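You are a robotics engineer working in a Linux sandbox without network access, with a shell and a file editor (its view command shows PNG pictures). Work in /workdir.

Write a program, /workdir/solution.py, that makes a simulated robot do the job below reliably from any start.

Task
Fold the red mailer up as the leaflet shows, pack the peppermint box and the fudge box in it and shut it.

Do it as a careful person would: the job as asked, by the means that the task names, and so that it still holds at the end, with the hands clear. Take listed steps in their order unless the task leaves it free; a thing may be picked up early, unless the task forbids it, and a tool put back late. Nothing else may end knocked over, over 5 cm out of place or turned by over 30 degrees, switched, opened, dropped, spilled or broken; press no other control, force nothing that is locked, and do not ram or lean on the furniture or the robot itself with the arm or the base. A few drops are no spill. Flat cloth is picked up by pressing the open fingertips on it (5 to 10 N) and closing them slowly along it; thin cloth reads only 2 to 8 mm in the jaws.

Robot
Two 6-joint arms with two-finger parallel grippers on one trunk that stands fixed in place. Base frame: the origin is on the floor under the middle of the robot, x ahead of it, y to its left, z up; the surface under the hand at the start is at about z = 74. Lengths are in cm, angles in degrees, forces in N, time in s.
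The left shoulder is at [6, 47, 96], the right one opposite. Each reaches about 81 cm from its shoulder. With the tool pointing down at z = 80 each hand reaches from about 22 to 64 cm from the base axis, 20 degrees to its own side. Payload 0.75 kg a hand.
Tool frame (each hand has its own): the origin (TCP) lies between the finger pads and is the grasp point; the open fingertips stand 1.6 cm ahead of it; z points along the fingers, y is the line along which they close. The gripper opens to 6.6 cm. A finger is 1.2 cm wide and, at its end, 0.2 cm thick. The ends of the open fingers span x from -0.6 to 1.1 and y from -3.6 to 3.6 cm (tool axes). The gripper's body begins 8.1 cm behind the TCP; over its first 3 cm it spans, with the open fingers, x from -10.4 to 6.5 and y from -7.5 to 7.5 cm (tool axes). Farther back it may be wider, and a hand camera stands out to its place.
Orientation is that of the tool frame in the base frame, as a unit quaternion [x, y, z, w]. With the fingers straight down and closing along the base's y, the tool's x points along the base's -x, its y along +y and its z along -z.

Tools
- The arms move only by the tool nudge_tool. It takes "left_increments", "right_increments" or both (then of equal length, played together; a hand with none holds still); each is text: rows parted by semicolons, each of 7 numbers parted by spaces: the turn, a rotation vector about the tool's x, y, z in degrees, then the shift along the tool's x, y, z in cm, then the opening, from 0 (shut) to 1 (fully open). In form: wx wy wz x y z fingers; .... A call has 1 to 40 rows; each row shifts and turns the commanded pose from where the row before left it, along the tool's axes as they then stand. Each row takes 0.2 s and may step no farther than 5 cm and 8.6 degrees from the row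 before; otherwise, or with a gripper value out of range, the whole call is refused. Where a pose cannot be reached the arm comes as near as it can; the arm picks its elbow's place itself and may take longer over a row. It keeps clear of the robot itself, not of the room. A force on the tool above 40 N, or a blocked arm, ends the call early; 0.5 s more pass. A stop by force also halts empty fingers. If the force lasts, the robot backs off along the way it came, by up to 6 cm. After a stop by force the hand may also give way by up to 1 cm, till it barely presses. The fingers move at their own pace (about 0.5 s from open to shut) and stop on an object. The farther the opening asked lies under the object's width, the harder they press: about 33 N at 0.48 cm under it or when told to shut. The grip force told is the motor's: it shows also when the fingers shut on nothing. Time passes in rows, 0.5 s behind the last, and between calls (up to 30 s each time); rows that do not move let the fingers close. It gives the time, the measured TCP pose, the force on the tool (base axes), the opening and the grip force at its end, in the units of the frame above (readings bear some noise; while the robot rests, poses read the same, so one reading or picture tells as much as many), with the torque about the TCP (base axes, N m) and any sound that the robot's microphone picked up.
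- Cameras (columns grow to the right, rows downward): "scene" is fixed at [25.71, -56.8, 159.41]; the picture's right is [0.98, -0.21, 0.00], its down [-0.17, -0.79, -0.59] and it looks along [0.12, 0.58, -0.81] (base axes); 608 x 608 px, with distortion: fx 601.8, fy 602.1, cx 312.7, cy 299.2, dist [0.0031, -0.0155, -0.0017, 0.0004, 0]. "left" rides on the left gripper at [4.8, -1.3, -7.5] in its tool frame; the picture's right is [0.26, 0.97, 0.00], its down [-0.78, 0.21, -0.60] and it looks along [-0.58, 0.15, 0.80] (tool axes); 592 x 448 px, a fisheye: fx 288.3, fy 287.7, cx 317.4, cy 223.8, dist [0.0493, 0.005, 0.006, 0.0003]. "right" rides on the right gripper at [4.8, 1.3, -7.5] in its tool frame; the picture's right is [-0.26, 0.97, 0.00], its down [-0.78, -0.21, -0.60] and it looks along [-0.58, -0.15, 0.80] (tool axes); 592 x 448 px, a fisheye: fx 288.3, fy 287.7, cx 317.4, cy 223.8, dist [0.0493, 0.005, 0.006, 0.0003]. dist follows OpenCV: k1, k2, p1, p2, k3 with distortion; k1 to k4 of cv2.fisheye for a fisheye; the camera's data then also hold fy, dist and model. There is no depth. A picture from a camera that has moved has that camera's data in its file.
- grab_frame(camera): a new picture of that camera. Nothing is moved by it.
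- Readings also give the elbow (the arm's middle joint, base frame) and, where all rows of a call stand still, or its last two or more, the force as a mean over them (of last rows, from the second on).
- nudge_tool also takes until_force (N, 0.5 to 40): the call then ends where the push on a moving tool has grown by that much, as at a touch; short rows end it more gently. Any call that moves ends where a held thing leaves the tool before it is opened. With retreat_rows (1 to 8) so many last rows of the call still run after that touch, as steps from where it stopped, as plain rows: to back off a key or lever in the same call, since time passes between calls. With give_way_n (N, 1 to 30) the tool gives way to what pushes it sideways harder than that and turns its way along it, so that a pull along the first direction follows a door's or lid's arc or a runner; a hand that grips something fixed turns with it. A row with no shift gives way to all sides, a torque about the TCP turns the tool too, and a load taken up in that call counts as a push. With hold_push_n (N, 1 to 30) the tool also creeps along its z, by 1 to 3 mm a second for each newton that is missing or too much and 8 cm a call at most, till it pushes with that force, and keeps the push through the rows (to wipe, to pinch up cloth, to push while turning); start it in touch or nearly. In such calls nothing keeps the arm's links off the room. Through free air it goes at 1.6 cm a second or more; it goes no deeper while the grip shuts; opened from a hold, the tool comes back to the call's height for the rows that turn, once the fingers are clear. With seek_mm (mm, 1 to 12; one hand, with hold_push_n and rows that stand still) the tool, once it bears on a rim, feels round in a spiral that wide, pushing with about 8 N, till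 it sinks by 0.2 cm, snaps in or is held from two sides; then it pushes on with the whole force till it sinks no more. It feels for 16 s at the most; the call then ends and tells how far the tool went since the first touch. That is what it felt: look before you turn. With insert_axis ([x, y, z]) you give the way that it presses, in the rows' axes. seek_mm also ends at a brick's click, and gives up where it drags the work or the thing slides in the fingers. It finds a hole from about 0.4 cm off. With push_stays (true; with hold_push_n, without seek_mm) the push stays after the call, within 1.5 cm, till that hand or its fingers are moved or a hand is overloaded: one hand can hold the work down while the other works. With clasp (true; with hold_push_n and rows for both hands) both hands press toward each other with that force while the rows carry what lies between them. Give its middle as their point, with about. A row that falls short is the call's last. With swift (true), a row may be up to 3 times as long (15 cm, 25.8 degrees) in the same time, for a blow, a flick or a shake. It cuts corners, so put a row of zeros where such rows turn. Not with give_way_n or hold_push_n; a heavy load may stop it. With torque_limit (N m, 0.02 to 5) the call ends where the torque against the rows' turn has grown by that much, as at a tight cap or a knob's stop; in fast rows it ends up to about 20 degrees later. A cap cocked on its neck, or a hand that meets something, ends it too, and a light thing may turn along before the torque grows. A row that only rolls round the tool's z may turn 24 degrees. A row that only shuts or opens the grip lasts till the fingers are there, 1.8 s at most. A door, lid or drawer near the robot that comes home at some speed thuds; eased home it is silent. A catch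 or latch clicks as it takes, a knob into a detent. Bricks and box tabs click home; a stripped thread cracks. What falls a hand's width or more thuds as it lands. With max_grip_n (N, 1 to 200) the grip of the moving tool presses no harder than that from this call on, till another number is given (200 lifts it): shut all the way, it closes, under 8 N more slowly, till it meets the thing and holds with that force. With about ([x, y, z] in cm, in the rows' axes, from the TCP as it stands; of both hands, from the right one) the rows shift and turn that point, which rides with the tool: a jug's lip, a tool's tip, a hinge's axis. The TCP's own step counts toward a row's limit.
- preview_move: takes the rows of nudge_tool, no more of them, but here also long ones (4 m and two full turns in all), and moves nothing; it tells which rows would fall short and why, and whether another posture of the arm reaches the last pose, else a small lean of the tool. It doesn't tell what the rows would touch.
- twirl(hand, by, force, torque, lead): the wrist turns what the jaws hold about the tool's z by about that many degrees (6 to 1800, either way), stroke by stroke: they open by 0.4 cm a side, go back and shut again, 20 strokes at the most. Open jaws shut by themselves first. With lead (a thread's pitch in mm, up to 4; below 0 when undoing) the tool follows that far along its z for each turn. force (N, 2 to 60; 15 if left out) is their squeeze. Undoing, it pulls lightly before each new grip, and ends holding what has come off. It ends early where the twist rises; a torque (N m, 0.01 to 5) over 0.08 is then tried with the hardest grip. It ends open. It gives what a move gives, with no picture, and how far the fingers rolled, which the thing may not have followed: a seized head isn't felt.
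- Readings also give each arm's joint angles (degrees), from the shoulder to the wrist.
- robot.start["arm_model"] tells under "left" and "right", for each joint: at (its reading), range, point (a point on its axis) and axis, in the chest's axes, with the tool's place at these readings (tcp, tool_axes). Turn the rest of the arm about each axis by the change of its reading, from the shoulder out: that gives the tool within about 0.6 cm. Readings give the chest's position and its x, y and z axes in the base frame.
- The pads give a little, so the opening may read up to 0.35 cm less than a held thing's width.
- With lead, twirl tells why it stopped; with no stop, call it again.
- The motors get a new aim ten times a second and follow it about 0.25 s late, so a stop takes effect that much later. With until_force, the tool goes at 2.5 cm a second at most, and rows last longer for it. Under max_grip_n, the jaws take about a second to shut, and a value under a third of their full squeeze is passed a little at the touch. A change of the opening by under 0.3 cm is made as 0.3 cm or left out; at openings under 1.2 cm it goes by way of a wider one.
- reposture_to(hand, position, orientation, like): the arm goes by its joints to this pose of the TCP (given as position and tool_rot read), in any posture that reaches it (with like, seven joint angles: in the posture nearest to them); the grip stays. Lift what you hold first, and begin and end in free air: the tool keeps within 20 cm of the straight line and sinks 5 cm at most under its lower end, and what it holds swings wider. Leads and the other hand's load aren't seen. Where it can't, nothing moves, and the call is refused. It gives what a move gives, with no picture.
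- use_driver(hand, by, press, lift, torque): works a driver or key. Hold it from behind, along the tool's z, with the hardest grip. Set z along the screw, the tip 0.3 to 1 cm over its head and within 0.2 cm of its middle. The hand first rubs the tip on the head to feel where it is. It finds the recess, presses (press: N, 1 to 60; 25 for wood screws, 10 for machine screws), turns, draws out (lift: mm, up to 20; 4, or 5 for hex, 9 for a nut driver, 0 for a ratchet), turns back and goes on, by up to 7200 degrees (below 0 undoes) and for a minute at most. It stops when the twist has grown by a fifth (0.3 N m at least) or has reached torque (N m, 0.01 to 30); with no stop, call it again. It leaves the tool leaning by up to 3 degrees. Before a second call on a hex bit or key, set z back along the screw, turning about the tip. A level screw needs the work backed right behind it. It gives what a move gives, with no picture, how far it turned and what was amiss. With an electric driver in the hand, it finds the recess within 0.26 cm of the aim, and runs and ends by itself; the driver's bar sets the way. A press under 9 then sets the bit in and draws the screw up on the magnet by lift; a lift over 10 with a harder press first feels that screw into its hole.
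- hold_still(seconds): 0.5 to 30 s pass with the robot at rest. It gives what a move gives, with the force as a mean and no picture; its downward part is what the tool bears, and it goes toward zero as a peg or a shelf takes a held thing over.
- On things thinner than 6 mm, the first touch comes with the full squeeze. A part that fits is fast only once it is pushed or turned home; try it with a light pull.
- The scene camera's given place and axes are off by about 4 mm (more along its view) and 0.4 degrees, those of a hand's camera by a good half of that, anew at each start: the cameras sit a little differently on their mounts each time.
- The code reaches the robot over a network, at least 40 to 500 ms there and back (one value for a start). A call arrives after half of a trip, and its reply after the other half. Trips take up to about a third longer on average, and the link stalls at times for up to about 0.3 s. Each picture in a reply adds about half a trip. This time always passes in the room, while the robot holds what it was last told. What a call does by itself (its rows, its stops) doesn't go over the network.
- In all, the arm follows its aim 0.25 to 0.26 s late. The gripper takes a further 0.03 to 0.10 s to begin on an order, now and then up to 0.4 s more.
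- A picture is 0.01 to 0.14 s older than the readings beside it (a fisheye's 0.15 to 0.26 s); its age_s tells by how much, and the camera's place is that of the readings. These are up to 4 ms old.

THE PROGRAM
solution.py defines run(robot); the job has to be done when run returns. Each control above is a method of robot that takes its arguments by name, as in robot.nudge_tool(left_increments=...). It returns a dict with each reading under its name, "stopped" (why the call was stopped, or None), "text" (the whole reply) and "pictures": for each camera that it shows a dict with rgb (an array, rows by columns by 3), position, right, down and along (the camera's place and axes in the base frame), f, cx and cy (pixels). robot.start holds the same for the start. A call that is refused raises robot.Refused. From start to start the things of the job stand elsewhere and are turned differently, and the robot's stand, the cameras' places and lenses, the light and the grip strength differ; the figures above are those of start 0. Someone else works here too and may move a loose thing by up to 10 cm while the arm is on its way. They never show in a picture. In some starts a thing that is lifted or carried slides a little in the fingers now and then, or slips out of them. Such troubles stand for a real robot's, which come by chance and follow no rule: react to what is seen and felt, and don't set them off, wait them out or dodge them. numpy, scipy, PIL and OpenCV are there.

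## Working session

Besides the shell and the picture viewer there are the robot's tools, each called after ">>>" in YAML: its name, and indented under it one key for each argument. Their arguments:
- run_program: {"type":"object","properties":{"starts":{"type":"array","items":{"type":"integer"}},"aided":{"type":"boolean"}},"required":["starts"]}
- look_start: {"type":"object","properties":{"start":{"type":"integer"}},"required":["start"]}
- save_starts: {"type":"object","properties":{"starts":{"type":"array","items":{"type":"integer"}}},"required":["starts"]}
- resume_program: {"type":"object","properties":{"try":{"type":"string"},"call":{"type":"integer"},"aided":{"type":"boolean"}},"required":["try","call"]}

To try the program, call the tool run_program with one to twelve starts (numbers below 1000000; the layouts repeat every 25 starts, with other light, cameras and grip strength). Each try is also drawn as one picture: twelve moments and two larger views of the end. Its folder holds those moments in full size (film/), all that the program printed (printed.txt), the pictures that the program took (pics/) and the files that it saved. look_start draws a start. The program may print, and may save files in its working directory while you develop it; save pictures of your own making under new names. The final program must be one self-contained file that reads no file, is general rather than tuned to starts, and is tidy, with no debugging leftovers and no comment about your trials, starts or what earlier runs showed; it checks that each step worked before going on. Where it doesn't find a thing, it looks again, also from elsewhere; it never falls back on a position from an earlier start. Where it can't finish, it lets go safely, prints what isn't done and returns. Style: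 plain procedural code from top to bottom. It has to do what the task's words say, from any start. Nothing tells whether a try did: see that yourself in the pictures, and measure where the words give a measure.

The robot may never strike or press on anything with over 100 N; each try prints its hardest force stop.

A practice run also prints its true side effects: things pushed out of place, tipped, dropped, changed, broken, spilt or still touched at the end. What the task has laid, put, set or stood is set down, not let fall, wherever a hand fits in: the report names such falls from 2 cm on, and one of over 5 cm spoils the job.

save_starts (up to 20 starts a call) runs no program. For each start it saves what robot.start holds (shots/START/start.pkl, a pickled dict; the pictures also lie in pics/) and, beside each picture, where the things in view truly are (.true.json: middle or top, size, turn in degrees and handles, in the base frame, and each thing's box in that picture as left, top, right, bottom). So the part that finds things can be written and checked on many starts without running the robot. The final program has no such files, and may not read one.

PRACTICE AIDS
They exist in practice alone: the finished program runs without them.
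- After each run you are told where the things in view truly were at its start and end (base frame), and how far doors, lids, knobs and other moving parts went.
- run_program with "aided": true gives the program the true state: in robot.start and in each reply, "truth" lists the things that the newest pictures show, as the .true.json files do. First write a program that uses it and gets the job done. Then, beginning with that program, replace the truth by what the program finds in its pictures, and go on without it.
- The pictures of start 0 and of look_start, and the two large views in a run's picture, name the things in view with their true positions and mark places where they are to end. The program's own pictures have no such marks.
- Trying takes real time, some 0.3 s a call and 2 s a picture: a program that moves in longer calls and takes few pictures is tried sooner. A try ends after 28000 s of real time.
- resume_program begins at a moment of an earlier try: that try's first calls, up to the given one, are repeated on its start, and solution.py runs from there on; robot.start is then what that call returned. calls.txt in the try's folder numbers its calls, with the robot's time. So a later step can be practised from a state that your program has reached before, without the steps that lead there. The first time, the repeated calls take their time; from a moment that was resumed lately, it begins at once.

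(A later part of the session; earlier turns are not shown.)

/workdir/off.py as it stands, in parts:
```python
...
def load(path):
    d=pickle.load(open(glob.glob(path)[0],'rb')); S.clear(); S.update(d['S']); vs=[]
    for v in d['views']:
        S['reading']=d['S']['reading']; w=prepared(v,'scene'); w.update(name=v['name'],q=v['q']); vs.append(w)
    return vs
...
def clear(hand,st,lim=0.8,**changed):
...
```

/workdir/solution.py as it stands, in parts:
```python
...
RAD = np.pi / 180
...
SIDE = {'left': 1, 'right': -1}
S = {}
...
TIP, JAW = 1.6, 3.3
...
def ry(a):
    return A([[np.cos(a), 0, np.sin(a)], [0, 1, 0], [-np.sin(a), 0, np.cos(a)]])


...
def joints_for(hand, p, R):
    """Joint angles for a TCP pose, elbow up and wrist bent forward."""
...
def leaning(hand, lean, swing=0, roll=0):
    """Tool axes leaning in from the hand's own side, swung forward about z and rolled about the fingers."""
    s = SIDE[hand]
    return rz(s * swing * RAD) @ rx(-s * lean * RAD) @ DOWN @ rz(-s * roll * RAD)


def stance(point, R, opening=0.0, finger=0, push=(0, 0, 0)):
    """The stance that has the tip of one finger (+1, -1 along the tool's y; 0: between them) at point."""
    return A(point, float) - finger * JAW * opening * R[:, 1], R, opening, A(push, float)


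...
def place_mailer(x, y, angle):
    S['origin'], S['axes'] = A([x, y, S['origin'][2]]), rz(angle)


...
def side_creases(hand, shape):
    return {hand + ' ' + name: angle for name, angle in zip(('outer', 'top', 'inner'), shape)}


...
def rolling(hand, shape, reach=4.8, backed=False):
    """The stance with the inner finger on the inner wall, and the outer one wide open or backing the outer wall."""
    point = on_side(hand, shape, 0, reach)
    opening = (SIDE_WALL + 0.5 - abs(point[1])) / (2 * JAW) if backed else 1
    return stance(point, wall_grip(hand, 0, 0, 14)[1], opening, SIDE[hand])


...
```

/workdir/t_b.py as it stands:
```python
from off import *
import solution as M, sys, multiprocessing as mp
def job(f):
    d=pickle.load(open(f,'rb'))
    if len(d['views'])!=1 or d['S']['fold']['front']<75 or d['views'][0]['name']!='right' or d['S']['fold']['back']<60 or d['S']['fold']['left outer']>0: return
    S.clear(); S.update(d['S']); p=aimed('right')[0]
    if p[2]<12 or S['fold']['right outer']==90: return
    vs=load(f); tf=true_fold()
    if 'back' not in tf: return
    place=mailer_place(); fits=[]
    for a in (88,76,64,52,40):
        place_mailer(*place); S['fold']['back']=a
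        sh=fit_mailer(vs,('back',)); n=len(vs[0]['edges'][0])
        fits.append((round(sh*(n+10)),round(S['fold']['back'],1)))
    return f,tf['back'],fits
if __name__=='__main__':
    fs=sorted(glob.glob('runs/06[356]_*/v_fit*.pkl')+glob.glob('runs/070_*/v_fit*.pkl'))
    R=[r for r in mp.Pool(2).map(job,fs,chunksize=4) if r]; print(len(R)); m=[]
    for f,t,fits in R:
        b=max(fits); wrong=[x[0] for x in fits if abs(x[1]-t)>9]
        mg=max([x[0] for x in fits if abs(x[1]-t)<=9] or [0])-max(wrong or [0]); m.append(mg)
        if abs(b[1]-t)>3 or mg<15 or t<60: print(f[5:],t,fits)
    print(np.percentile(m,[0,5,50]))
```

```bash
cd /workdir; for d in runs/070_*; do echo "# $d"; awk '/== front done/,/== back done/' $d/log.txt | grep -E "^(fit|pinched|lifted|back upright|RETRY|==)" | cut -c1-170; done
```

```text
# runs/070_start14
== front done, call 196, t=460 M(-0.5,1.0,0.3,y1,t1) B=24 F=88 lbe=100 lfe=-8 rbe=87 rfe=-8 ro=1 |l -6.1,1.3,3.9 e-0.0,0.1,-0.1 f2 w0.19 |r -2.3,-33.0,12.8 e-0.1,-0.1,1.0
fit 0.75 [35.3  3.  10.6] M(-0.2,-0.1,y0) F=89/88 B=26/24 rbe=100/87
fit 0.93 [35.7  3.4 12.9] M(-0.3,-0.1,y0) F=89/89 B=23/24 rbe=100/87
pinched M(-0.2,-0.2,0.1,y0,t0) B=24 F=89 lbe=91 lw=1 rbe=87 rfe=172 |l 7.7,9.5,4.3 e-0.0,0.0,-0.2 f23 w0.19 |r -5.7,-6.5,3.7 e0.4,0.1,0.7 f4 w0.67 
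lifted M(-0.4,-0.0,0.1,y1,t0) B=24 F=89 lbe=91 lw=1 rbe=87 rfe=172 |l 7.4,9.7,4.4 e0.2,0.2,-0.3 f23 w0.19 |r -5.7,-6.5,3.7 e0.4,0.1,0.7 f5 w0.66 
back upright M(-0.4,-0.0,0.1,y1,t0) B=82 F=90 lbe=89 lfe=-8 lw=1 rbe=87 rfe=172 |l 2.9,9.8,4.1 e0.2,0.3,0.4 f12 w0.19 |r -5.7,-6.5,3.7 e0.4,0.1,0.7 f7 w0.67 
fit 0.92 [35.3  3.4 13.9] M(-0.1,-0.0,y0) F=86/83 B=81/82
== back done, call 229, t=517 M(-0.3,-0.2,0.1,y-1,t0) B=88 F=83 lbe=90 lfe=-8 lw=1 rfe=104 |l 3.0,9.5,3.8 e0.1,0.1,0.4 f6 w0.19 |r -4.9,-15.4,12.9 e-0.2,-0.2,-0.1 f11 
# runs/070_start15
== front done, call 207, t=460 M(-0.6,-0.8,0.2,y-1,t0) B=26 F=88 lbe=100 lfe=-8 rbe=90 rfe=-8 |l -6.0,0.4,4.0 e0.0,-0.2,0.0 f11 w0.17 |r -0.0,-32.5,12.6 e0.4,0.2,0.9 f2 
fit 0.74 [36.   1.1  8.9] M(-0.4,-0.1,y0) F=89/88 B=29/26
fit 0.92 [36.   1.3 10.8] M(-0.3,-0.2,y-1) F=89/89 B=25/26
pinched M(-0.3,-0.2,0.2,y-1,t0) B=26 F=89 lbe=91 rbe=90 rfe=172 |l 7.5,9.6,4.2 e-0.0,0.1,-0.3 f6 w0.17 |r -5.5,-6.5,3.0 e0.1,0.0,-0.0 f2 w0.68 
lifted M(-0.4,-0.1,0.1,y0,t0) B=27 F=89 lbe=91 rbe=90 rfe=172 |l 7.2,9.8,4.2 e0.0,0.3,-0.4 f25 w0.17 |r -5.5,-6.5,3.0 e0.1,0.0,-0.0 f0 w0.67 
back upright M(-0.5,-0.0,0.1,y0,t0) B=84 F=89 lbe=90 lfe=-8 rbe=90 rfe=172 |l 2.9,9.7,4.0 e0.2,0.2,0.3 f9 w0.17 |r -5.6,-6.5,3.0 e0.1,0.0,-0.0 f1 w0.67 
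fit 0.92 [35.7  1.3 11.3] M(-0.2,-0.1,y-0) F=87/85 B=84/84
== back done, call 240, t=515 M(-0.3,-0.2,0.1,y-1,t0) B=89 F=85 lbe=90 lfe=-8 rfe=104 |l 3.0,9.5,3.8 e0.2,0.0,0.3 f6 w0.17 |r -4.6,-15.4,13.3 e0.0,-0.2,0.3 f10 w6.38 
# runs/070_start17
== front done, call 180, t=396 M(0.3,-0.9,0.1,y0,t0) B=26 F=88 lbe=100 lfe=-9 rbe=91 rfe=-9 |l -5.9,0.8,4.0 e0.0,-0.0,-0.0 f11 w0.20 |r -2.8,-32.6,12.2 e0.3,-0.3,0.5 f1 
fit 0.83 [36.   1.3 10. ] M(0.4,-0.2,y-0) F=89/88 B=29/26
fit 0.91 [35.8  1.4 11.5] M(0.3,-0.3,y-0) F=89/89 B=25/26
pinched M(0.2,-0.3,0.2,y-0,t0) B=26 F=89 lbe=90 rbe=91 rfe=172 |l 7.4,9.6,4.2 e-0.2,0.1,-0.3 f15 w0.20 |r -5.5,-6.6,3.0 e-0.1,-0.1,0.0 f2 w0.68 
lifted M(0.2,-0.3,0.3,y-0,t1) B=25 F=91 lbe=91 rbe=91 rfe=172 |l 7.3,9.6,4.5 e0.1,0.1,-0.2 f7 w0.20 |r -5.5,-6.6,3.0 e-0.1,-0.1,0.0 f2 w0.68 
back upright M(0.1,-0.3,0.2,y-0,t1) B=83 F=91 lbe=90 lfe=-9 rbe=91 rfe=172 |l 2.9,9.5,4.0 e0.2,0.0,0.3 f6 w0.20 |r -5.6,-6.6,3.0 e-0.2,-0.1,-0.0 f1 w0.68 
fit 0.93 [35.3  1.3 11.5] M(0.4,-0.3,y-1) F=87/84 B=83/84
== back done, call 213, t=447 M(0.3,-0.4,0.2,y-2,t1) B=88 F=84 lbe=91 lfe=-9 rfe=104 |l 3.0,9.3,3.8 e0.1,-0.2,0.4 f5 w0.20 |r -4.7,-15.4,13.2 e-0.3,-0.2,0.2 f10 
# runs/070_start19
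== front done, call 196, t=413 M(0.4,-0.7,0.1,y-1,t0) B=13 F=88 lbe=100 lfe=-13 rbe=90 rfe=-13 |l -5.2,0.9,3.7 e0.1,-0.1,0.0 f15 w0.20 |r -3.4,-31.0,12.5 e-0.0,-0.2,0.8 f
fit 0.90 [36.6  1.6  9.7] M(-0.1,-0.2,y-1) F=88/88 B=18/13 lfe=0/-13 rfe=0/-13
fit 0.91 [36.6  1.7 11.4] M(-0.3,-0.2,y-0) F=88/89 B=13/14
pinched M(-0.3,-0.2,0.2,y-0,t0) B=14 F=89 lbe=90 rbe=90 rfe=172 |l 7.9,9.7,3.7 e-0.4,0.2,-0.4 f9 w0.20 |r -5.6,-6.4,3.1 e0.1,0.1,0.1 f3 w0.68 
lifted M(-0.7,0.1,0.2,y1,t1) B=14 F=90 lbe=91 rbe=90 rfe=172 |l 7.3,10.1,3.9 e0.1,0.6,-0.8 f27 w0.20 |r -5.7,-6.3,3.1 e-0.0,0.2,0.1 f4 w0.68 
back upright M(-0.9,0.1,0.1,y2,t0) B=71 F=90 lbe=90 lfe=-13 rbe=90 rfe=172 |l 3.1,10.0,4.1 e0.4,0.5,0.4 f16 w0.20 |r -5.7,-6.3,3.1 e-0.1,0.2,0.1 f1 w0.68 
fit 0.90 [35.7  1.9 13.2] M(-0.1,-0.2,y-0) F=88/86 B=70/72 lfe=0/-13
RETRY back wall 17.86558154059432
fit 0.73 [35.8  1.9 13. ] M(-0.2,-0.2,y-1) F=87/86 B=47/72 lfe=0/-13
fit 0.89 [35.6  1.9 14.1] M(-0.2,-0.1,y-1) F=87/91 B=26/26
pinched M(-0.2,-0.1,0.2,y-1,t0) B=26 F=91 lbe=91 rbe=90 rfe=172 |l 7.5,9.6,4.3 e-0.0,0.1,-0.2 f2 w0.20 |r -5.4,-6.5,3.0 e-0.0,-0.1,-0.0 f3 w0.68 
lifted M(-0.4,0.0,0.2,y-0,t0) B=26 F=91 lbe=91 rbe=90 rfe=172 |l 7.2,9.8,4.3 e0.0,0.3,-0.4 f19 w0.20 |r -5.4,-6.5,3.0 e-0.0,-0.1,-0.0 f2 w0.65 
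back upright M(-0.5,0.0,0.1,y1,t0) B=83 F=91 lbe=91 lfe=-13 rbe=90 rfe=172 |l 2.8,9.8,4.0 e0.1,0.3,0.3 f11 w0.20 |r -5.5,-6.6,3.0 e-0.1,-0.2,-0.0 f2 w0.65 
fit 0.90 [35.   1.9 14.8] M(-0.1,-0.3,y-1) F=89/87 B=82/83 lfe=0/-13
== back done, call 258, t=506 M(-0.5,-0.4,0.1,y-1,t0) B=88 F=87 lbe=90 lfe=-13 rfe=104 |l 2.8,9.3,3.8 e-0.3,0.0,0.4 f5 w0.20 |r -4.5,-15.4,12.8 e-0.2,-0.1,-0.2 f11 w6.39 
# runs/070_start2
== front done, call 196, t=435 M(0.3,-0.6,0.1,y0,t0) B=18 F=88 lbe=98 lfe=-11 rbe=90 rfe=-11 |l -5.6,1.1,3.5 e0.0,-0.0,-0.0 f11 w0.18 |r -1.1,-31.7,12.6 e0.3,-0.1,0.8 f1 
fit 0.89 [36.1  2.  10.7] M(0.3,-0.5,y-1) F=89/88 B=20/18
fit 0.94 [35.9  2.  12.6] M(0.2,-0.5,y-1) F=89/89 B=17/18
pinched M(0.2,-0.5,0.1,y-1,t0) B=18 F=90 lbe=91 rbe=90 rfe=172 |l 8.3,9.4,4.6 e0.2,-0.1,0.3 f25 w0.20 |r -5.5,-6.4,2.8 e0.0,-0.0,-0.2 f2 w0.68 
lifted M(-0.1,-0.4,0.1,y1,t0) B=18 F=90 lbe=90 rbe=90 rfe=172 |l 7.6,9.9,4.6 e0.4,0.4,-0.0 f26 w0.20 |r -5.6,-6.4,2.8 e-0.1,-0.0,-0.2 f2 w0.68 
back upright M(-0.0,-0.5,0.2,y-1,t0) B=76 F=91 lbe=92 lfe=-11 rbe=90 rfe=172 |l 3.0,9.4,4.7 e0.3,-0.0,1.0 f18 w0.20 |r -5.6,-6.4,2.8 e-0.1,-0.1,-0.2 f1 w0.68 
fit 0.92 [35.6  1.9 12.5] M(0.3,-0.6,y-0) F=87/85 B=76/76
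RETRY back wall 12.191327921247364
fit 0.83 [35.7  2.  12.2] M(0.2,-0.6,y-0) F=87/85 B=43/76
fit 0.91 [35.3  2.  14.2] M(0.2,-0.5,y-0) F=87/89 B=31/31
pinched M(0.2,-0.5,0.2,y-0,t0) B=30 F=90 lbe=90 rbe=90 rfe=172 |l 7.1,9.7,4.3 e-0.1,0.2,-0.4 f7 w0.18 |r -5.5,-6.4,2.8 e-0.1,0.0,-0.2 f3 w0.66 
lifted M(0.2,-0.5,0.2,y-0,t0) B=30 F=90 lbe=90 rbe=90 rfe=172 |l 7.1,9.6,4.4 e-0.1,0.1,-0.3 f4 w0.18 |r -5.5,-6.5,2.8 e-0.1,0.0,-0.2 f3 w0.66 
back upright M(-0.0,-0.3,0.2,y-0,t0) B=87 F=90 lbe=90 lfe=-11 rbe=90 rfe=172 |l 2.8,9.7,3.7 e0.1,0.2,0.0 f7 w0.18 |r -5.5,-6.4,2.8 e-0.2,0.1,-0.2 f2 w0.66 
fit 0.92 [34.9  2.1 14.4] M(0.2,-0.6,y-0) F=88/85 B=87/87
== back done, call 257, t=534 M(0.2,-0.6,0.1,y-0,t0) B=87 F=85 lbe=90 lfe=-11 rfe=104 |l 3.2,9.5,3.6 e0.1,0.2,-0.1 f6 w0.18 |r -4.6,-15.4,13.0 e-0.1,-0.1,-0.0 f11 w6.36 
# runs/070_start20
== front done, call 207, t=444 M(-1.3,0.1,0.2,y1,t0) B=31 F=88 lbe=99 lfe=-1 rbe=89 rfe=-1 |l -6.6,1.6,3.8 e-0.1,0.1,-0.1 f6 w0.20 |r -1.1,-31.7,12.7 e0.0,0.0,1.0 f1 
fit 0.89 [35.3  2.6 10.1] M(-0.8,-0.4,y1) F=89/87 B=34/31
fit 0.77 [35.4  2.8 13.7] M(-0.6,-0.3,y-1) F=89/88 B=31/31
pinched M(-0.6,-0.3,0.1,y-1,t0) B=31 F=89 lbe=90 rbe=89 rfe=172 |l 7.4,9.4,4.6 e0.2,-0.1,-0.1 f18 w0.20 |r -5.7,-6.3,3.5 e0.3,0.1,0.5 f1 w0.70 
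lifted M(-0.6,-0.3,0.2,y-1,t0) B=31 F=89 lbe=90 rbe=89 rfe=172 |l 7.3,9.5,4.6 e0.2,-0.0,-0.0 f13 w0.20 |r -5.7,-6.3,3.5 e0.3,0.1,0.5 f2 w0.70 
back upright M(-0.7,-0.3,0.1,y0,t0) B=88 F=89 lbe=89 lfe=-1 rbe=89 rfe=172 |l 2.7,9.6,4.1 e-0.0,0.1,0.4 f12 w0.20 |r -5.7,-6.3,3.5 e0.3,0.0,0.5 f2 w0.70 
fit 0.93 [35.1  2.8 14.4] M(-0.4,-0.4,y-0) F=85/82 B=88/88
== back done, call 239, t=495 M(-0.4,-0.4,0.1,y-0,t0) B=88 F=82 lbe=90 lfe=-1 rfe=104 |l 3.1,9.4,4.1 e0.0,0.0,0.4 f12 w0.20 |r -4.8,-15.3,13.0 e-0.0,-0.1,0.0 f12 w6.38 
# runs/070_start6
== front done, call 207, t=468 M(-0.4,0.3,0.1,y1,t0) B=18 F=87 lbe=100 lfe=-10 rbe=89 rfe=-10 |l -5.7,1.0,3.4 e0.0,-0.1,-0.0 f13 w0.19 |r -2.7,-32.0,12.8 e0.0,-0.1,1.1 f2
fit 0.85 [35.9  2.3 10.3] M(-0.3,-0.1,y1) F=89/87 B=20/18
fit 0.93 [36.2  2.4 12.5] M(-0.4,-0.1,y0) F=89/88 B=17/18
pinched M(-0.4,-0.1,0.2,y0,t0) B=18 F=88 lbe=91 lw=1 rbe=89 rfe=172 |l 8.0,9.5,4.0 e-0.1,0.0,-0.3 f23 w0.19 |r -5.7,-6.4,3.5 e0.2,0.0,0.5 f2 w0.68 
lifted M(-0.6,-0.0,0.3,y1,t2) B=17 F=91 lbe=91 lw=1 rbe=89 rfe=172 |l 7.6,9.7,4.4 e0.4,0.2,-0.3 f19 w0.19 |r -5.8,-6.4,3.5 e0.2,0.0,0.5 f2 w0.68 
back upright M(-0.7,-0.0,0.1,y1,t0) B=77 F=89 lbe=91 lfe=-10 lw=1 rbe=89 rfe=172 |l 3.2,9.7,4.2 e0.5,0.2,0.5 f12 w0.19 |r -5.8,-6.4,3.5 e0.2,-0.0,0.5 f2 w0.68 
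fit 0.92 [35.7  2.4 13.2] M(-0.2,-0.1,y-0) F=86/84 B=76/77
RETRY back wall 11.689274459422492
fit 0.82 [35.6  2.4 13.6] M(-0.2,-0.1,y-1) F=87/84 B=38/77
fit 0.91 [35.8  2.4 13.7] M(-0.4,-0.1,y0) F=87/92 B=32/32
pinched M(-0.4,-0.2,0.2,y-1,t0) B=32 F=91 lbe=92 lfe=-10 lw=1 rbe=89 rfe=172 |l 7.2,9.4,4.9 e0.1,-0.1,0.2 f12 w0.19 |r -5.5,-6.4,3.6 e0.2,0.1,0.6 f3 w0.80 
back upright M(-0.3,-0.2,0.1,y-1,t0) B=88 F=91 lbe=91 lfe=-10 lw=1 rbe=89 rfe=172 |l 2.8,9.3,4.1 e0.1,-0.1,0.4 f7 w0.19 |r -5.5,-6.4,3.6 e0.2,0.1,0.6 f3 w0.80 
fit 0.93 [35.9  2.3 12.8] M(-0.3,-0.1,y0) F=85/83 B=88/88
== back done, call 265, t=567 M(-0.3,-0.1,0.1,y0,t0) B=88 F=83 lbe=91 lfe=-10 lw=1 rfe=104 |l 2.7,9.5,4.0 e0.1,-0.2,0.3 f8 w0.19 |r -4.8,-15.4,12.9 e-0.2,-0.2,-0.1 f13 
# runs/070_start9
== front done, call 212, t=461 M(-0.4,0.4,0.1,y1,t0) B=21 F=88 lbe=100 lfe=-7 rbe=90 rfe=-7 |l -5.8,1.3,3.5 e0.0,-0.0,-0.0 f14 w0.18 |r -1.3,-31.1,12.9 e0.2,-0.0,1.1 f1 
fit 0.77 [35.8  2.  10. ] M(-0.1,0.3,y1) F=91/88 B=24/21
fit 0.91 [35.9  2.4 12.4] M(-0.2,0.2,y1) F=91/89 B=22/21
pinched M(-0.2,0.2,0.1,y1,t0) B=21 F=89 lbe=90 rbe=90 rfe=172 |l 7.6,9.5,4.2 e-0.1,0.0,-0.2 f6 w0.18 |r -5.7,-6.7,3.6 e0.3,-0.1,0.6 f2 w0.66 
lifted M(-0.4,0.3,0.2,y2,t0) B=22 F=89 lbe=90 rbe=90 rfe=172 |l 7.3,9.7,4.2 e0.1,0.2,-0.5 f28 w0.18 |r -5.7,-6.7,3.6 e0.2,-0.1,0.6 f3 w0.65 
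back upright M(-0.4,0.3,0.1,y2,t0) B=80 F=89 lbe=90 lfe=-7 rbe=90 rfe=172 |l 3.1,9.7,4.0 e0.4,0.2,0.3 f9 w0.18 |r -5.7,-6.7,3.6 e0.2,-0.1,0.6 f3 w0.65 
fit 0.92 [35.4  2.2 13.1] M(0.1,0.4,y1) F=86/84 B=80/80
== back done, call 244, t=512 M(0.0,0.3,0.1,y-0,t0) B=88 F=84 lbe=91 lfe=-7 rfe=104 |l 3.3,9.5,3.6 e0.4,0.0,0.3 f8 w0.18 |r -4.9,-15.2,13.2 e-0.5,-0.1,0.2 f11 w6.36 
```

```bash
cd /workdir; cat > t_r.py <<'E'
from off import *
import solution as M
vs=load('runs/070_start14/v_fit_5*.pkl')
S['arm']['right']['offset']*=0; S['arm']['left']['offset']*=0
for hand,places in (('right',[(35.3,3,y) for y in (6,10,13,16,20)]),('left',[(38,-2,y) for y in (-5,-9,-13,-17)])):
  s=SIDE[hand]
  for pl in places:
    place_mailer(pl[0],pl[1],pl[2]*RAD)
    out=[]
    for roll in (204,192,180):
        R = ry(-14 * RAD) @ leaning(hand, 24, 0, roll)
        for st in (stance((0, s * 19, 12), R, 1, -s),stance((0, s * 10.3, 5.2), R, 0.9, -s)):
            Rb=S['axes']@st[1]; q=joints_for(hand,S['origin']+S['axes']@st[0]-TIP*Rb[:,2],Rb); out.append(np.round(q/RAD).astype(int)[3:])
    st=rolling(hand,(88,95,62),5.5); Rb=S['axes']@st[1]; out.append(np.round(joints_for(hand,S['origin']+S['axes']@st[0]-TIP*Rb[:,2],Rb)/RAD).astype(int))
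    st=rolling(hand,(42,3,3)); Rb=S['axes']@st[1]; out.append(np.round(joints_for(hand,S['origin']+S['axes']@st[0]-TIP*Rb[:,2],Rb)/RAD).astype(int))
    print(hand,pl,*out)
place_mailer(35.3,3,13*RAD); S['fold'].update(front=86,back=88)
for roll in (204,192,180):
    R = ry(-14 * RAD) @ leaning('right', 24, 0, roll)
    for v,z,o,sh in ((18,4.5,1,(52,36,72)),(14,4.8,.95,(52,36,72)),(12,5,.92,(70,36,72)),(10.3,5.2,.9,(88,36,72))):
        print(roll,v,clear('right',stance((0,-v,z),R,o,1),**side_creases('right',sh)))
E
python3 t_r.py; sed -i 's/^    print(np.percentile(m.*/    print(np.percentile(m,[0,5,50])); import pickle; pickle.dump(R,open("\/tmp\/tb.pkl","wb"))/; s/return f,tf\[.back.\],fits/return f,tf["back"],fits,p[2],S["fold"]["right outer"]/; s/for f,t,fits in R/for f,t,fits,_,_ in R/' t_b.py; time python3 t_b.py | tail -22 | cut -c1-170
```

```text
right (35.3, 3, 6) [  23   32 -141] [  19   24 -130] [  22   31 -152] [  19   24 -141] [  22   31 -163] [  19   23 -153] [  57   39   91  -16   43 -117] [  47   19  111  -14   40 -129]
right (35.3, 3, 10) [  25   35 -148] [  23   26 -138] [  25   34 -159] [  23   26 -150] [  25   33 -171] [  23   25 -161] [  56   39   90  -15   42 -123] [  45   20  109  -12   40 -136]
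right (35.3, 3, 13) [  27   37 -152] [  25   28 -144] [  27   37 -164] [  25   28 -155] [  27   36 -176] [  26   27 -167] [  56   40   89  -14   42 -127] [  44   22  107  -11   40 -142]
right (35.3, 3, 16) [  28   40 -156] [  27   30 -148] [  28   39 -168] [  27   30 -160] [  28   38 -180] [  28   29 -172] [  55   40   89  -13   41 -132] [  43   23  104  -10   41 -147]
right (35.3, 3, 20) [  29   43 -161] [  29   33 -154] [  29   43 -173] [  29   32 -166] [ 29  42 175] [  30   32 -178] [  54   40   88  -12   41 -138] [  41   25  101   -8   41 -154]
left (38, -2, -5) [  23   34 -143] [  20   26 -133] [  23   33 -154] [  20   25 -144] [  23   32 -166] [  20   24 -156] [  54   40   89  -16   43 -120] [  43   20  109  -13   41 -132]
left (38, -2, -9) [  26   37 -150] [  24   28 -141] [  26   36 -161] [  24   27 -152] [  26   35 -173] [  24   27 -164] [  53   40   88  -14   43 -126] [  42   22  106  -11   41 -139]
left (38, -2, -13) [  27   40 -155] [  26   31 -147] [  27   39 -167] [  27   30 -159] [  28   38 -179] [  27   29 -171] [  52   41   87  -13   42 -132] [  40   24  103  -10   41 -146]
left (38, -2, -17) [  28   44 -160] [  28   34 -153] [  28   43 -172] [  28   33 -165] [ 29  42 176] [  29   32 -177] [  51   41   86  -12   42 -137] [  39   25  100   -8   42 -153]
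204 18 q[40, 27, 108, 36, 27, -162]
204 14 ro 0.1(f+1 d0.2); rt 0.1(f+1 d0.5); ri -0.1(f-1 d0.0); q[44, 29, 103, 30, 27, -152]
204 12 rw 0.7(cam d9.0); ro 0.1(f+1 d1.2); rt 0.1(f+1 d1.2); ri 0.5(f+1 d1.8); q[47, 30, 100, 28, 28, -148]
204 10.3 rw 0.4(cam d9.0); ro -0.0(f+1 d0.0); rt 0.4(f+1 d1.5); q[48, 31, 98, 25, 28, -144]
192 18 ri 0.7(f-1 d0.0); q[40, 26, 109, 36, 26, -174] BAD
192 14 ro 0.2(f+1 d0.2); rt 0.2(f+1 d0.5); ri -0.1(f-1 d0.5); q[45, 28, 104, 31, 26, -164]
192 12 ro 0.2(f+1 d0.8); rt 0.3(f+1 d1.2); ri 0.5(f-1 d0.0); q[47, 30, 101, 28, 27, -159]
192 10.3 ro 0.1(f+1 d0.0); rt 0.6(f+1 d1.5); q[49, 31, 99, 25, 28, -155]
180 18 ri 0.4(f-1 d0.0); q[41, 26, 110, 37, 25, 174] BAD
180 14 ro 0.2(f+1 d0.0); rt 0.2(f+1 d0.2); ri -0.1(f-1 d0.8); q[46, 28, 105, 31, 26, -176] BAD
180 12 ro 0.2(f+1 d0.5); rt 0.3(f+1 d1.0); ri 0.2(f-1 d0.0); q[48, 29, 102, 28, 26, -171] BAD
180 10.3 ro 0.1(f+1 d0.0); rt 0.6(f+1 d1.0); q[50, 30, 100, 26, 27, -167]
066_start6/v_fit_681.pkl 81.1 [(169, np.float64(83.4)), (167, np.float64(83.1)), (145, np.float64(63.0)), (144, np.float64(63.1)), (163, np.float64(28.3))]
066_start6/v_fit_738.pkl 80.7 [(174, np.float64(83.8)), (173, np.float64(83.7)), (140, np.float64(62.6)), (140, np.float64(59.9)), (160, np.float64(27.8))]
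070_start17/v_fit_524.pkl 86.5 [(134, np.float64(94.0)), (111, np.float64(71.3)), (107, np.float64(66.2)), (113, np.float64(60.1)), (114, np.float64(42.7))]
070_start17/v_fit_590.pkl 79.9 [(125, np.float64(84.2)), (115, np.float64(83.0)), (118, np.float64(66.5)), (119, np.float64(56.1)), (116, np.float64(43.3))]
070_start17/v_fit_626.pkl 78.9 [(111, np.float64(73.7)), (111, np.float64(73.3)), (109, np.float64(61.7)), (105, np.float64(58.5)), (100, np.float64(41.7))]
070_start17/v_fit_657.pkl 78.5 [(124, np.float64(91.1)), (123, np.float64(72.7)), (123, np.float64(71.5)), (122, np.float64(44.6)), (123, np.float64(42.8))]
070_start17/v_fit_687.pkl 78.2 [(110, np.float64(86.0)), (106, np.float64(75.9)), (103, np.float64(68.4)), (109, np.float64(43.3)), (108, np.float64(42.2))]
070_start17/v_fit_725.pkl 77.5 [(88, np.float64(81.4)), (87, np.float64(80.9)), (84, np.float64(71.7)), (80, np.float64(44.0)), (87, np.float64(42.4))]
070_start17/v_fit_790.pkl 71.3 [(125, np.float64(81.2)), (129, np.float64(72.2)), (119, np.float64(62.4)), (121, np.float64(56.3)), (125, np.float64(42.3))]
070_start17/v_fit_861.pkl 71.9 [(170, np.float64(81.8)), (173, np.float64(76.2)), (180, np.float64(65.5)), (177, np.float64(58.1)), (169, np.float64(41.7))]
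070_start9/v_fit_551.pkl 46.6 [(121, np.float64(64.1)), (157, np.float64(55.4)), (158, np.float64(54.8)), (193, np.float64(46.4)), (191, np.float64(46.3))]
070_start9/v_fit_582.pkl 47.4 [(138, np.float64(58.5)), (183, np.float64(47.5)), (197, np.float64(46.8)), (188, np.float64(46.5)), (190, np.float64(46.2))]
070_start9/v_fit_613.pkl 48.5 [(137, np.float64(62.8)), (181, np.float64(57.4)), (177, np.float64(57.0)), (161, np.float64(48.9)), (193, np.float64(47.0))]
070_start9/v_fit_644.pkl 50.8 [(127, np.float64(67.7)), (136, np.float64(61.2)), (145, np.float64(48.7)), (152, np.float64(48.2)), (151, np.float64(47.9))]
070_start9/v_fit_675.pkl 53.6 [(120, np.float64(66.8)), (133, np.float64(63.7)), (145, np.float64(48.5)), (146, np.float64(47.5)), (140, np.float64(46.1))]
070_start9/v_fit_706.pkl 55.2 [(142, np.float64(67.5)), (172, np.float64(50.9)), (171, np.float64(50.5)), (162, np.float64(49.7)), (162, np.float64(48.7))]
070_start9/v_fit_736.pkl 56.3 [(131, np.float64(67.9)), (165, np.float64(51.9)), (166, np.float64(51.3)), (157, np.float64(50.6)), (163, np.float64(49.8))]
070_start9/v_fit_767.pkl 57.1 [(125, np.float64(67.6)), (163, np.float64(53.2)), (170, np.float64(52.7)), (162, np.float64(52.0)), (161, np.float64(51.2))]
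070_start9/v_fit_798.pkl 59.0 [(128, np.float64(67.4)), (153, np.float64(54.2)), (156, np.float64(53.5)), (155, np.float64(52.9)), (164, np.float64(52.0))]
070_start9/v_fit_830.pkl 60.6 [(131, np.float64(67.7)), (155, np.float64(55.7)), (155, np.float64(55.2)), (157, np.float64(54.7)), (160, np.float64(54.0))]
070_start9/v_fit_861.pkl 62.0 [(120, np.float64(68.0)), (143, np.float64(56.0)), (141, np.float64(55.6)), (145, np.float64(54.9)), (149, np.float64(53.1))]
[-1.  6. 30.]
real	0m49.022s
user	1m26.447s
sys	0m0.975s
```

```bash
cd /workdir; python3 - <<'E'
import pickle,numpy as np
np.set_printoptions(precision=1,suppress=True,linewidth=200)
R=pickle.load(open('/tmp/tb.pkl','rb'))
R=[r for r in R if '070_start17' not in r[0] and '070_start9' not in r[0]]
G={}
for f,t,fits,z,o in R:
    b=max((n+10*(i==0),a) for i,(n,a) in enumerate(fits))
    G.setdefault((z>15,o),[]).append(b[1]-t)
for k,v in G.items(): print(k,len(v),np.percentile(v,[0,10,50,90,100]))
E
```

```text
(np.False_, 0) 34 [-1.8 -0.8 -0.3  0.1  0.4]
(np.True_, 0) 30 [-1.4 -0.8 -0.4  0.1  1.4]
(np.True_, 48) 30 [-2.  -0.9 -0.4  0.2  3.5]
(np.True_, 52) 31 [-1.7 -1.5 -0.3  2.9  3.3]
```

```bash
cd /workdir; grep -hE "^(down|opened) " runs/06[56]_*/log.txt | grep -E "p\(" | sed -E 's/(B|F|L|T|l[a-z]+|r[a-z]+)=-?[0-9]+ //g' | cut -c1-150 | head -40; ls runs/067_start24; cat runs/067_start24/printed.txt; grep -c . runs/067_start24/calls.txt; grep -n -i -E "left the tool|thud|heard" runs/067_start24/calls.txt | head
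```

```text
down M(-0.6,-0.4,0.1,y-0,t0) p(1.4,-0.1,2.5,y-90,t24) f(9.1,-42.0,0.9,y82,t0) |l 2.3,0.5,1.8 e0.2,0.1,-0.1 f4 w4.72 
opened M(-0.9,-0.4,0.1,y-0,t0) p(1.7,-0.0,1.1,y-90,t0) f(9.1,-42.0,0.9,y82,t0) |l 2.3,0.6,1.8 e0.2,0.2,-0.1 f12 
down M(-0.5,-0.3,0.1,y-0,t0) p(2.1,0.1,1.1,y-90,t0) f(1.0,-0.7,3.8,y90,t22) |r 1.6,-0.4,3.5 e0.2,-0.3,-0.2 f4 w5.14 
opened M(-0.5,-0.3,0.1,y-0,t0) p(2.1,0.1,1.1,y-90,t0) f(1.3,-0.8,2.9,y90,t0) |r 1.7,-0.4,3.4 e0.2,-0.3,-0.2 f5 
down M(-0.3,0.8,0.1,y-1,t0) p(1.7,0.6,2.5,y90,t24) f(8.8,-40.9,0.9,y-110,t0) |l 2.3,0.2,2.0 e0.2,0.0,0.1 f6 w4.72 
opened M(-0.5,0.8,0.1,y-1,t0) p(2.2,0.6,1.1,y90,t0) f(8.8,-40.9,0.9,y-110,t0) |l 2.4,0.2,1.9 e0.3,0.0,0.0 f5 
down M(-0.8,0.9,0.1,y-1,t0) p(1.9,0.8,1.1,y90,t0) f(1.0,0.7,3.7,y-91,t22) |r 1.6,0.1,3.7 e0.1,-0.0,0.1 f5 w5.14 
opened M(-0.8,0.9,0.1,y-1,t0) p(1.9,0.8,1.1,y90,t0) f(1.1,0.7,2.9,y-91,t0) |r 1.6,0.1,3.6 e0.1,0.0,-0.0 f8 
down M(0.3,-0.2,0.1,y-1,t0) p(2.6,-0.7,2.9,y-91,t25) f(14.2,-32.8,0.9,y152,t0) |l 2.5,0.2,2.6 e0.4,-0.0,0.7 f6 w4.72 
opened M(0.2,-0.2,0.1,y-1,t0) p(3.0,-0.6,1.1,y-91,t0) f(14.2,-32.8,0.9,y152,t0) |l 2.4,0.3,2.3 e0.3,0.1,0.4 f8 
down M(0.2,-0.5,0.1,y-1,t0) p(3.0,-0.9,1.1,y-91,t0) f(1.8,-0.8,4.0,y89,t22) |r 1.8,-0.6,3.5 e0.3,-0.3,-0.1 f7 w5.13 
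opened M(0.2,-0.5,0.1,y-1,t0) p(3.0,-0.9,1.1,y-91,t0) f(2.0,-0.9,2.9,y89,t0) |r 1.7,-0.7,3.3 e0.3,-0.4,-0.3 f6 
down M(-1.0,-0.2,0.2,y-0,t1) p(1.4,-0.6,2.8,y89,t23) f(8.3,-42.1,0.9,y130,t0) |l 2.3,0.5,2.4 e0.1,-0.1,0.5 f11 w4.72 
opened M(-0.9,-0.2,0.1,y-0,t0) p(1.9,-0.6,1.1,y88,t0) f(8.3,-42.1,0.9,y130,t0) |l 2.4,0.3,2.4 e0.2,-0.2,0.5 f6 
down M(-0.8,-0.1,0.1,y-2,t0) p(2.0,-0.6,1.1,y86,t0) f(1.1,-0.6,3.6,y89,t22) |r 1.9,-0.4,3.6 e0.4,-0.4,-0.0 f6 w5.13 
opened M(-0.8,-0.1,0.1,y-2,t0) p(2.0,-0.6,1.1,y86,t0) f(1.3,-0.6,2.9,y89,t0) |r 1.9,-0.5,3.3 e0.4,-0.5,-0.3 f12 
down M(-0.3,-0.1,0.1,y-2,t0) p(2.0,-0.4,2.7,y90,t24) f(8.9,-42.0,0.9,y-125,t0) |l 2.7,0.1,2.3 e0.6,-0.2,0.4 f6 w4.72 
opened M(-0.3,-0.1,0.1,y-1,t0) p(2.4,-0.3,1.1,y90,t0) f(8.9,-42.0,0.9,y-125,t0) |l 2.8,0.2,2.3 e0.7,-0.1,0.4 f3 
down M(-0.8,0.1,0.2,y-1,t1) p(1.9,-0.1,1.2,y90,t1) f(1.0,-0.5,4.1,y-91,t21) |r 1.7,-0.5,3.6 e0.2,-0.1,-0.0 f4 w5.13 
opened M(-0.8,0.1,0.1,y-1,t0) p(1.9,-0.1,1.1,y91,t0) f(1.2,-0.5,2.9,y-90,t0) |r 1.5,-0.5,3.5 e0.1,-0.1,-0.1 f7 
down M(-0.4,-0.2,0.1,y1,t0) p(2.0,-0.6,2.3,y-89,t25) f(9.6,-41.8,0.9,y122,t0) |l 2.4,-0.3,2.5 e0.2,-0.0,0.5 f7 w4.73 
opened M(-0.6,-0.2,0.1,y1,t0) p(2.3,-0.6,1.1,y-90,t0) f(9.6,-41.8,0.9,y122,t0) |l 2.4,-0.3,2.3 e0.3,0.0,0.4 f6 
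down M(-0.3,-0.0,0.1,y-1,t0) p(2.6,-0.5,1.1,y-92,t0) f(1.4,-0.5,4.7,y90,t21) |r 1.9,-0.3,4.4 e0.4,-0.3,0.8 f7 w5.12 
opened M(-0.3,-0.0,0.1,y-1,t0) p(2.6,-0.5,1.1,y-92,t0) f(1.5,-0.5,2.9,y91,t0) |r 1.8,-0.3,4.3 e0.4,-0.3,0.7 f9 
down M(-0.6,-0.3,0.2,y-0,t1) p(2.0,-0.7,2.6,y90,t25) f(9.5,-41.5,0.9,y88,t0) |l 2.7,0.1,1.9 e0.6,-0.1,0.0 f5 w4.71 
opened M(-0.5,-0.3,0.2,y-0,t0) p(2.4,-0.6,1.2,y90,t0) f(9.5,-41.5,0.9,y88,t0) |l 2.7,0.1,1.9 e0.5,-0.1,-0.1 f15 
down M(-0.6,-0.3,0.1,y-2,t0) p(2.3,-0.8,1.1,y88,t0) f(1.0,-0.6,4.6,y89,t22) |r 1.8,-0.0,3.9 e0.3,-0.1,0.3 f8 w5.12 
opened M(-0.6,-0.3,0.1,y-2,t0) p(2.3,-0.8,1.1,y88,t0) f(1.4,-0.6,2.9,y89,t0) |r 1.8,-0.1,3.9 e0.4,-0.2,0.2 f6 
down M(-0.1,-0.2,0.3,y0,t2) p(2.6,0.0,4.2,y90,t24) f(-8.2,-36.1,0.9,y172,t0) |l 3.0,0.4,3.4 e0.9,0.2,1.5 f9 w4.73 
opened M(0.3,-0.2,0.1,y1,t0) p(3.1,0.1,1.1,y91,t0) f(-8.2,-36.1,0.9,y172,t0) |l 3.0,0.4,3.4 e0.9,0.2,1.5 f16 
down M(-0.2,-0.1,0.2,y-1,t0) p(2.6,0.1,1.2,y89,t0) f(1.7,-0.7,4.9,y-91,t22) |r 2.3,-0.2,4.5 e0.8,-0.3,0.8 f7 w5.13 
opened M(-0.2,-0.1,0.1,y-1,t0) p(2.6,0.1,1.1,y89,t0) f(2.1,-0.7,2.9,y-91,t0) |r 2.3,-0.2,4.4 e0.8,-0.3,0.8 f7 
down M(0.3,-0.3,0.1,y-1,t0) p(2.3,0.1,2.5,y-90,t25) f(9.3,-42.2,0.9,y80,t0) |l 2.4,0.4,1.8 e0.3,0.2,-0.1 f9 w4.73 
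opened M(0.1,-0.3,0.1,y-1,t0) p(2.7,0.1,1.1,y-91,t0) f(9.3,-42.2,0.9,y80,t0) |l 2.4,0.4,1.8 e0.3,0.2,-0.1 f12 
down M(0.2,-0.3,0.2,y-0,t0) p(2.8,0.1,1.1,y-90,t0) f(2.0,-0.5,5.1,y90,t22) |r 2.0,-0.1,4.4 e0.5,0.2,0.8 f4 w5.15 
opened M(0.2,-0.3,0.1,y-0,t0) p(2.8,0.1,1.1,y-90,t0) f(2.3,-0.5,2.9,y90,t0) |r 1.9,-0.1,4.3 e0.5,0.2,0.6 f7 
down M(-0.2,-0.2,0.1,y-1,t0) p(2.1,-0.2,2.9,y-89,t24) f(-3.4,-45.8,0.9,y-172,t0) |l 2.5,0.2,2.5 e0.3,-0.0,0.6 f5 w4.72 
opened M(-0.2,-0.2,0.2,y-1,t0) p(2.7,-0.2,1.2,y-89,t0) f(-3.4,-45.8,0.9,y-172,t0) |l 2.5,0.3,2.4 e0.4,0.0,0.5 f6 
down M(-0.8,0.2,0.2,y-2,t1) p(2.1,0.1,1.2,y-90,t1) f(1.3,-0.0,3.7,y-89,t21) |r 1.5,0.1,3.5 e0.0,-0.2,-0.2 f5 w5.14 
opened M(-0.8,0.2,0.2,y-2,t1) p(2.1,0.1,1.2,y-90,t1) f(1.5,-0.0,2.9,y-89,t1) |r 1.5,-0.0,3.2 e0.0,-0.3,-0.4 f9 
calls.txt
film
film.png
pics
printed.txt
solution.py
The mailer is folded, packed and shut.
458
```

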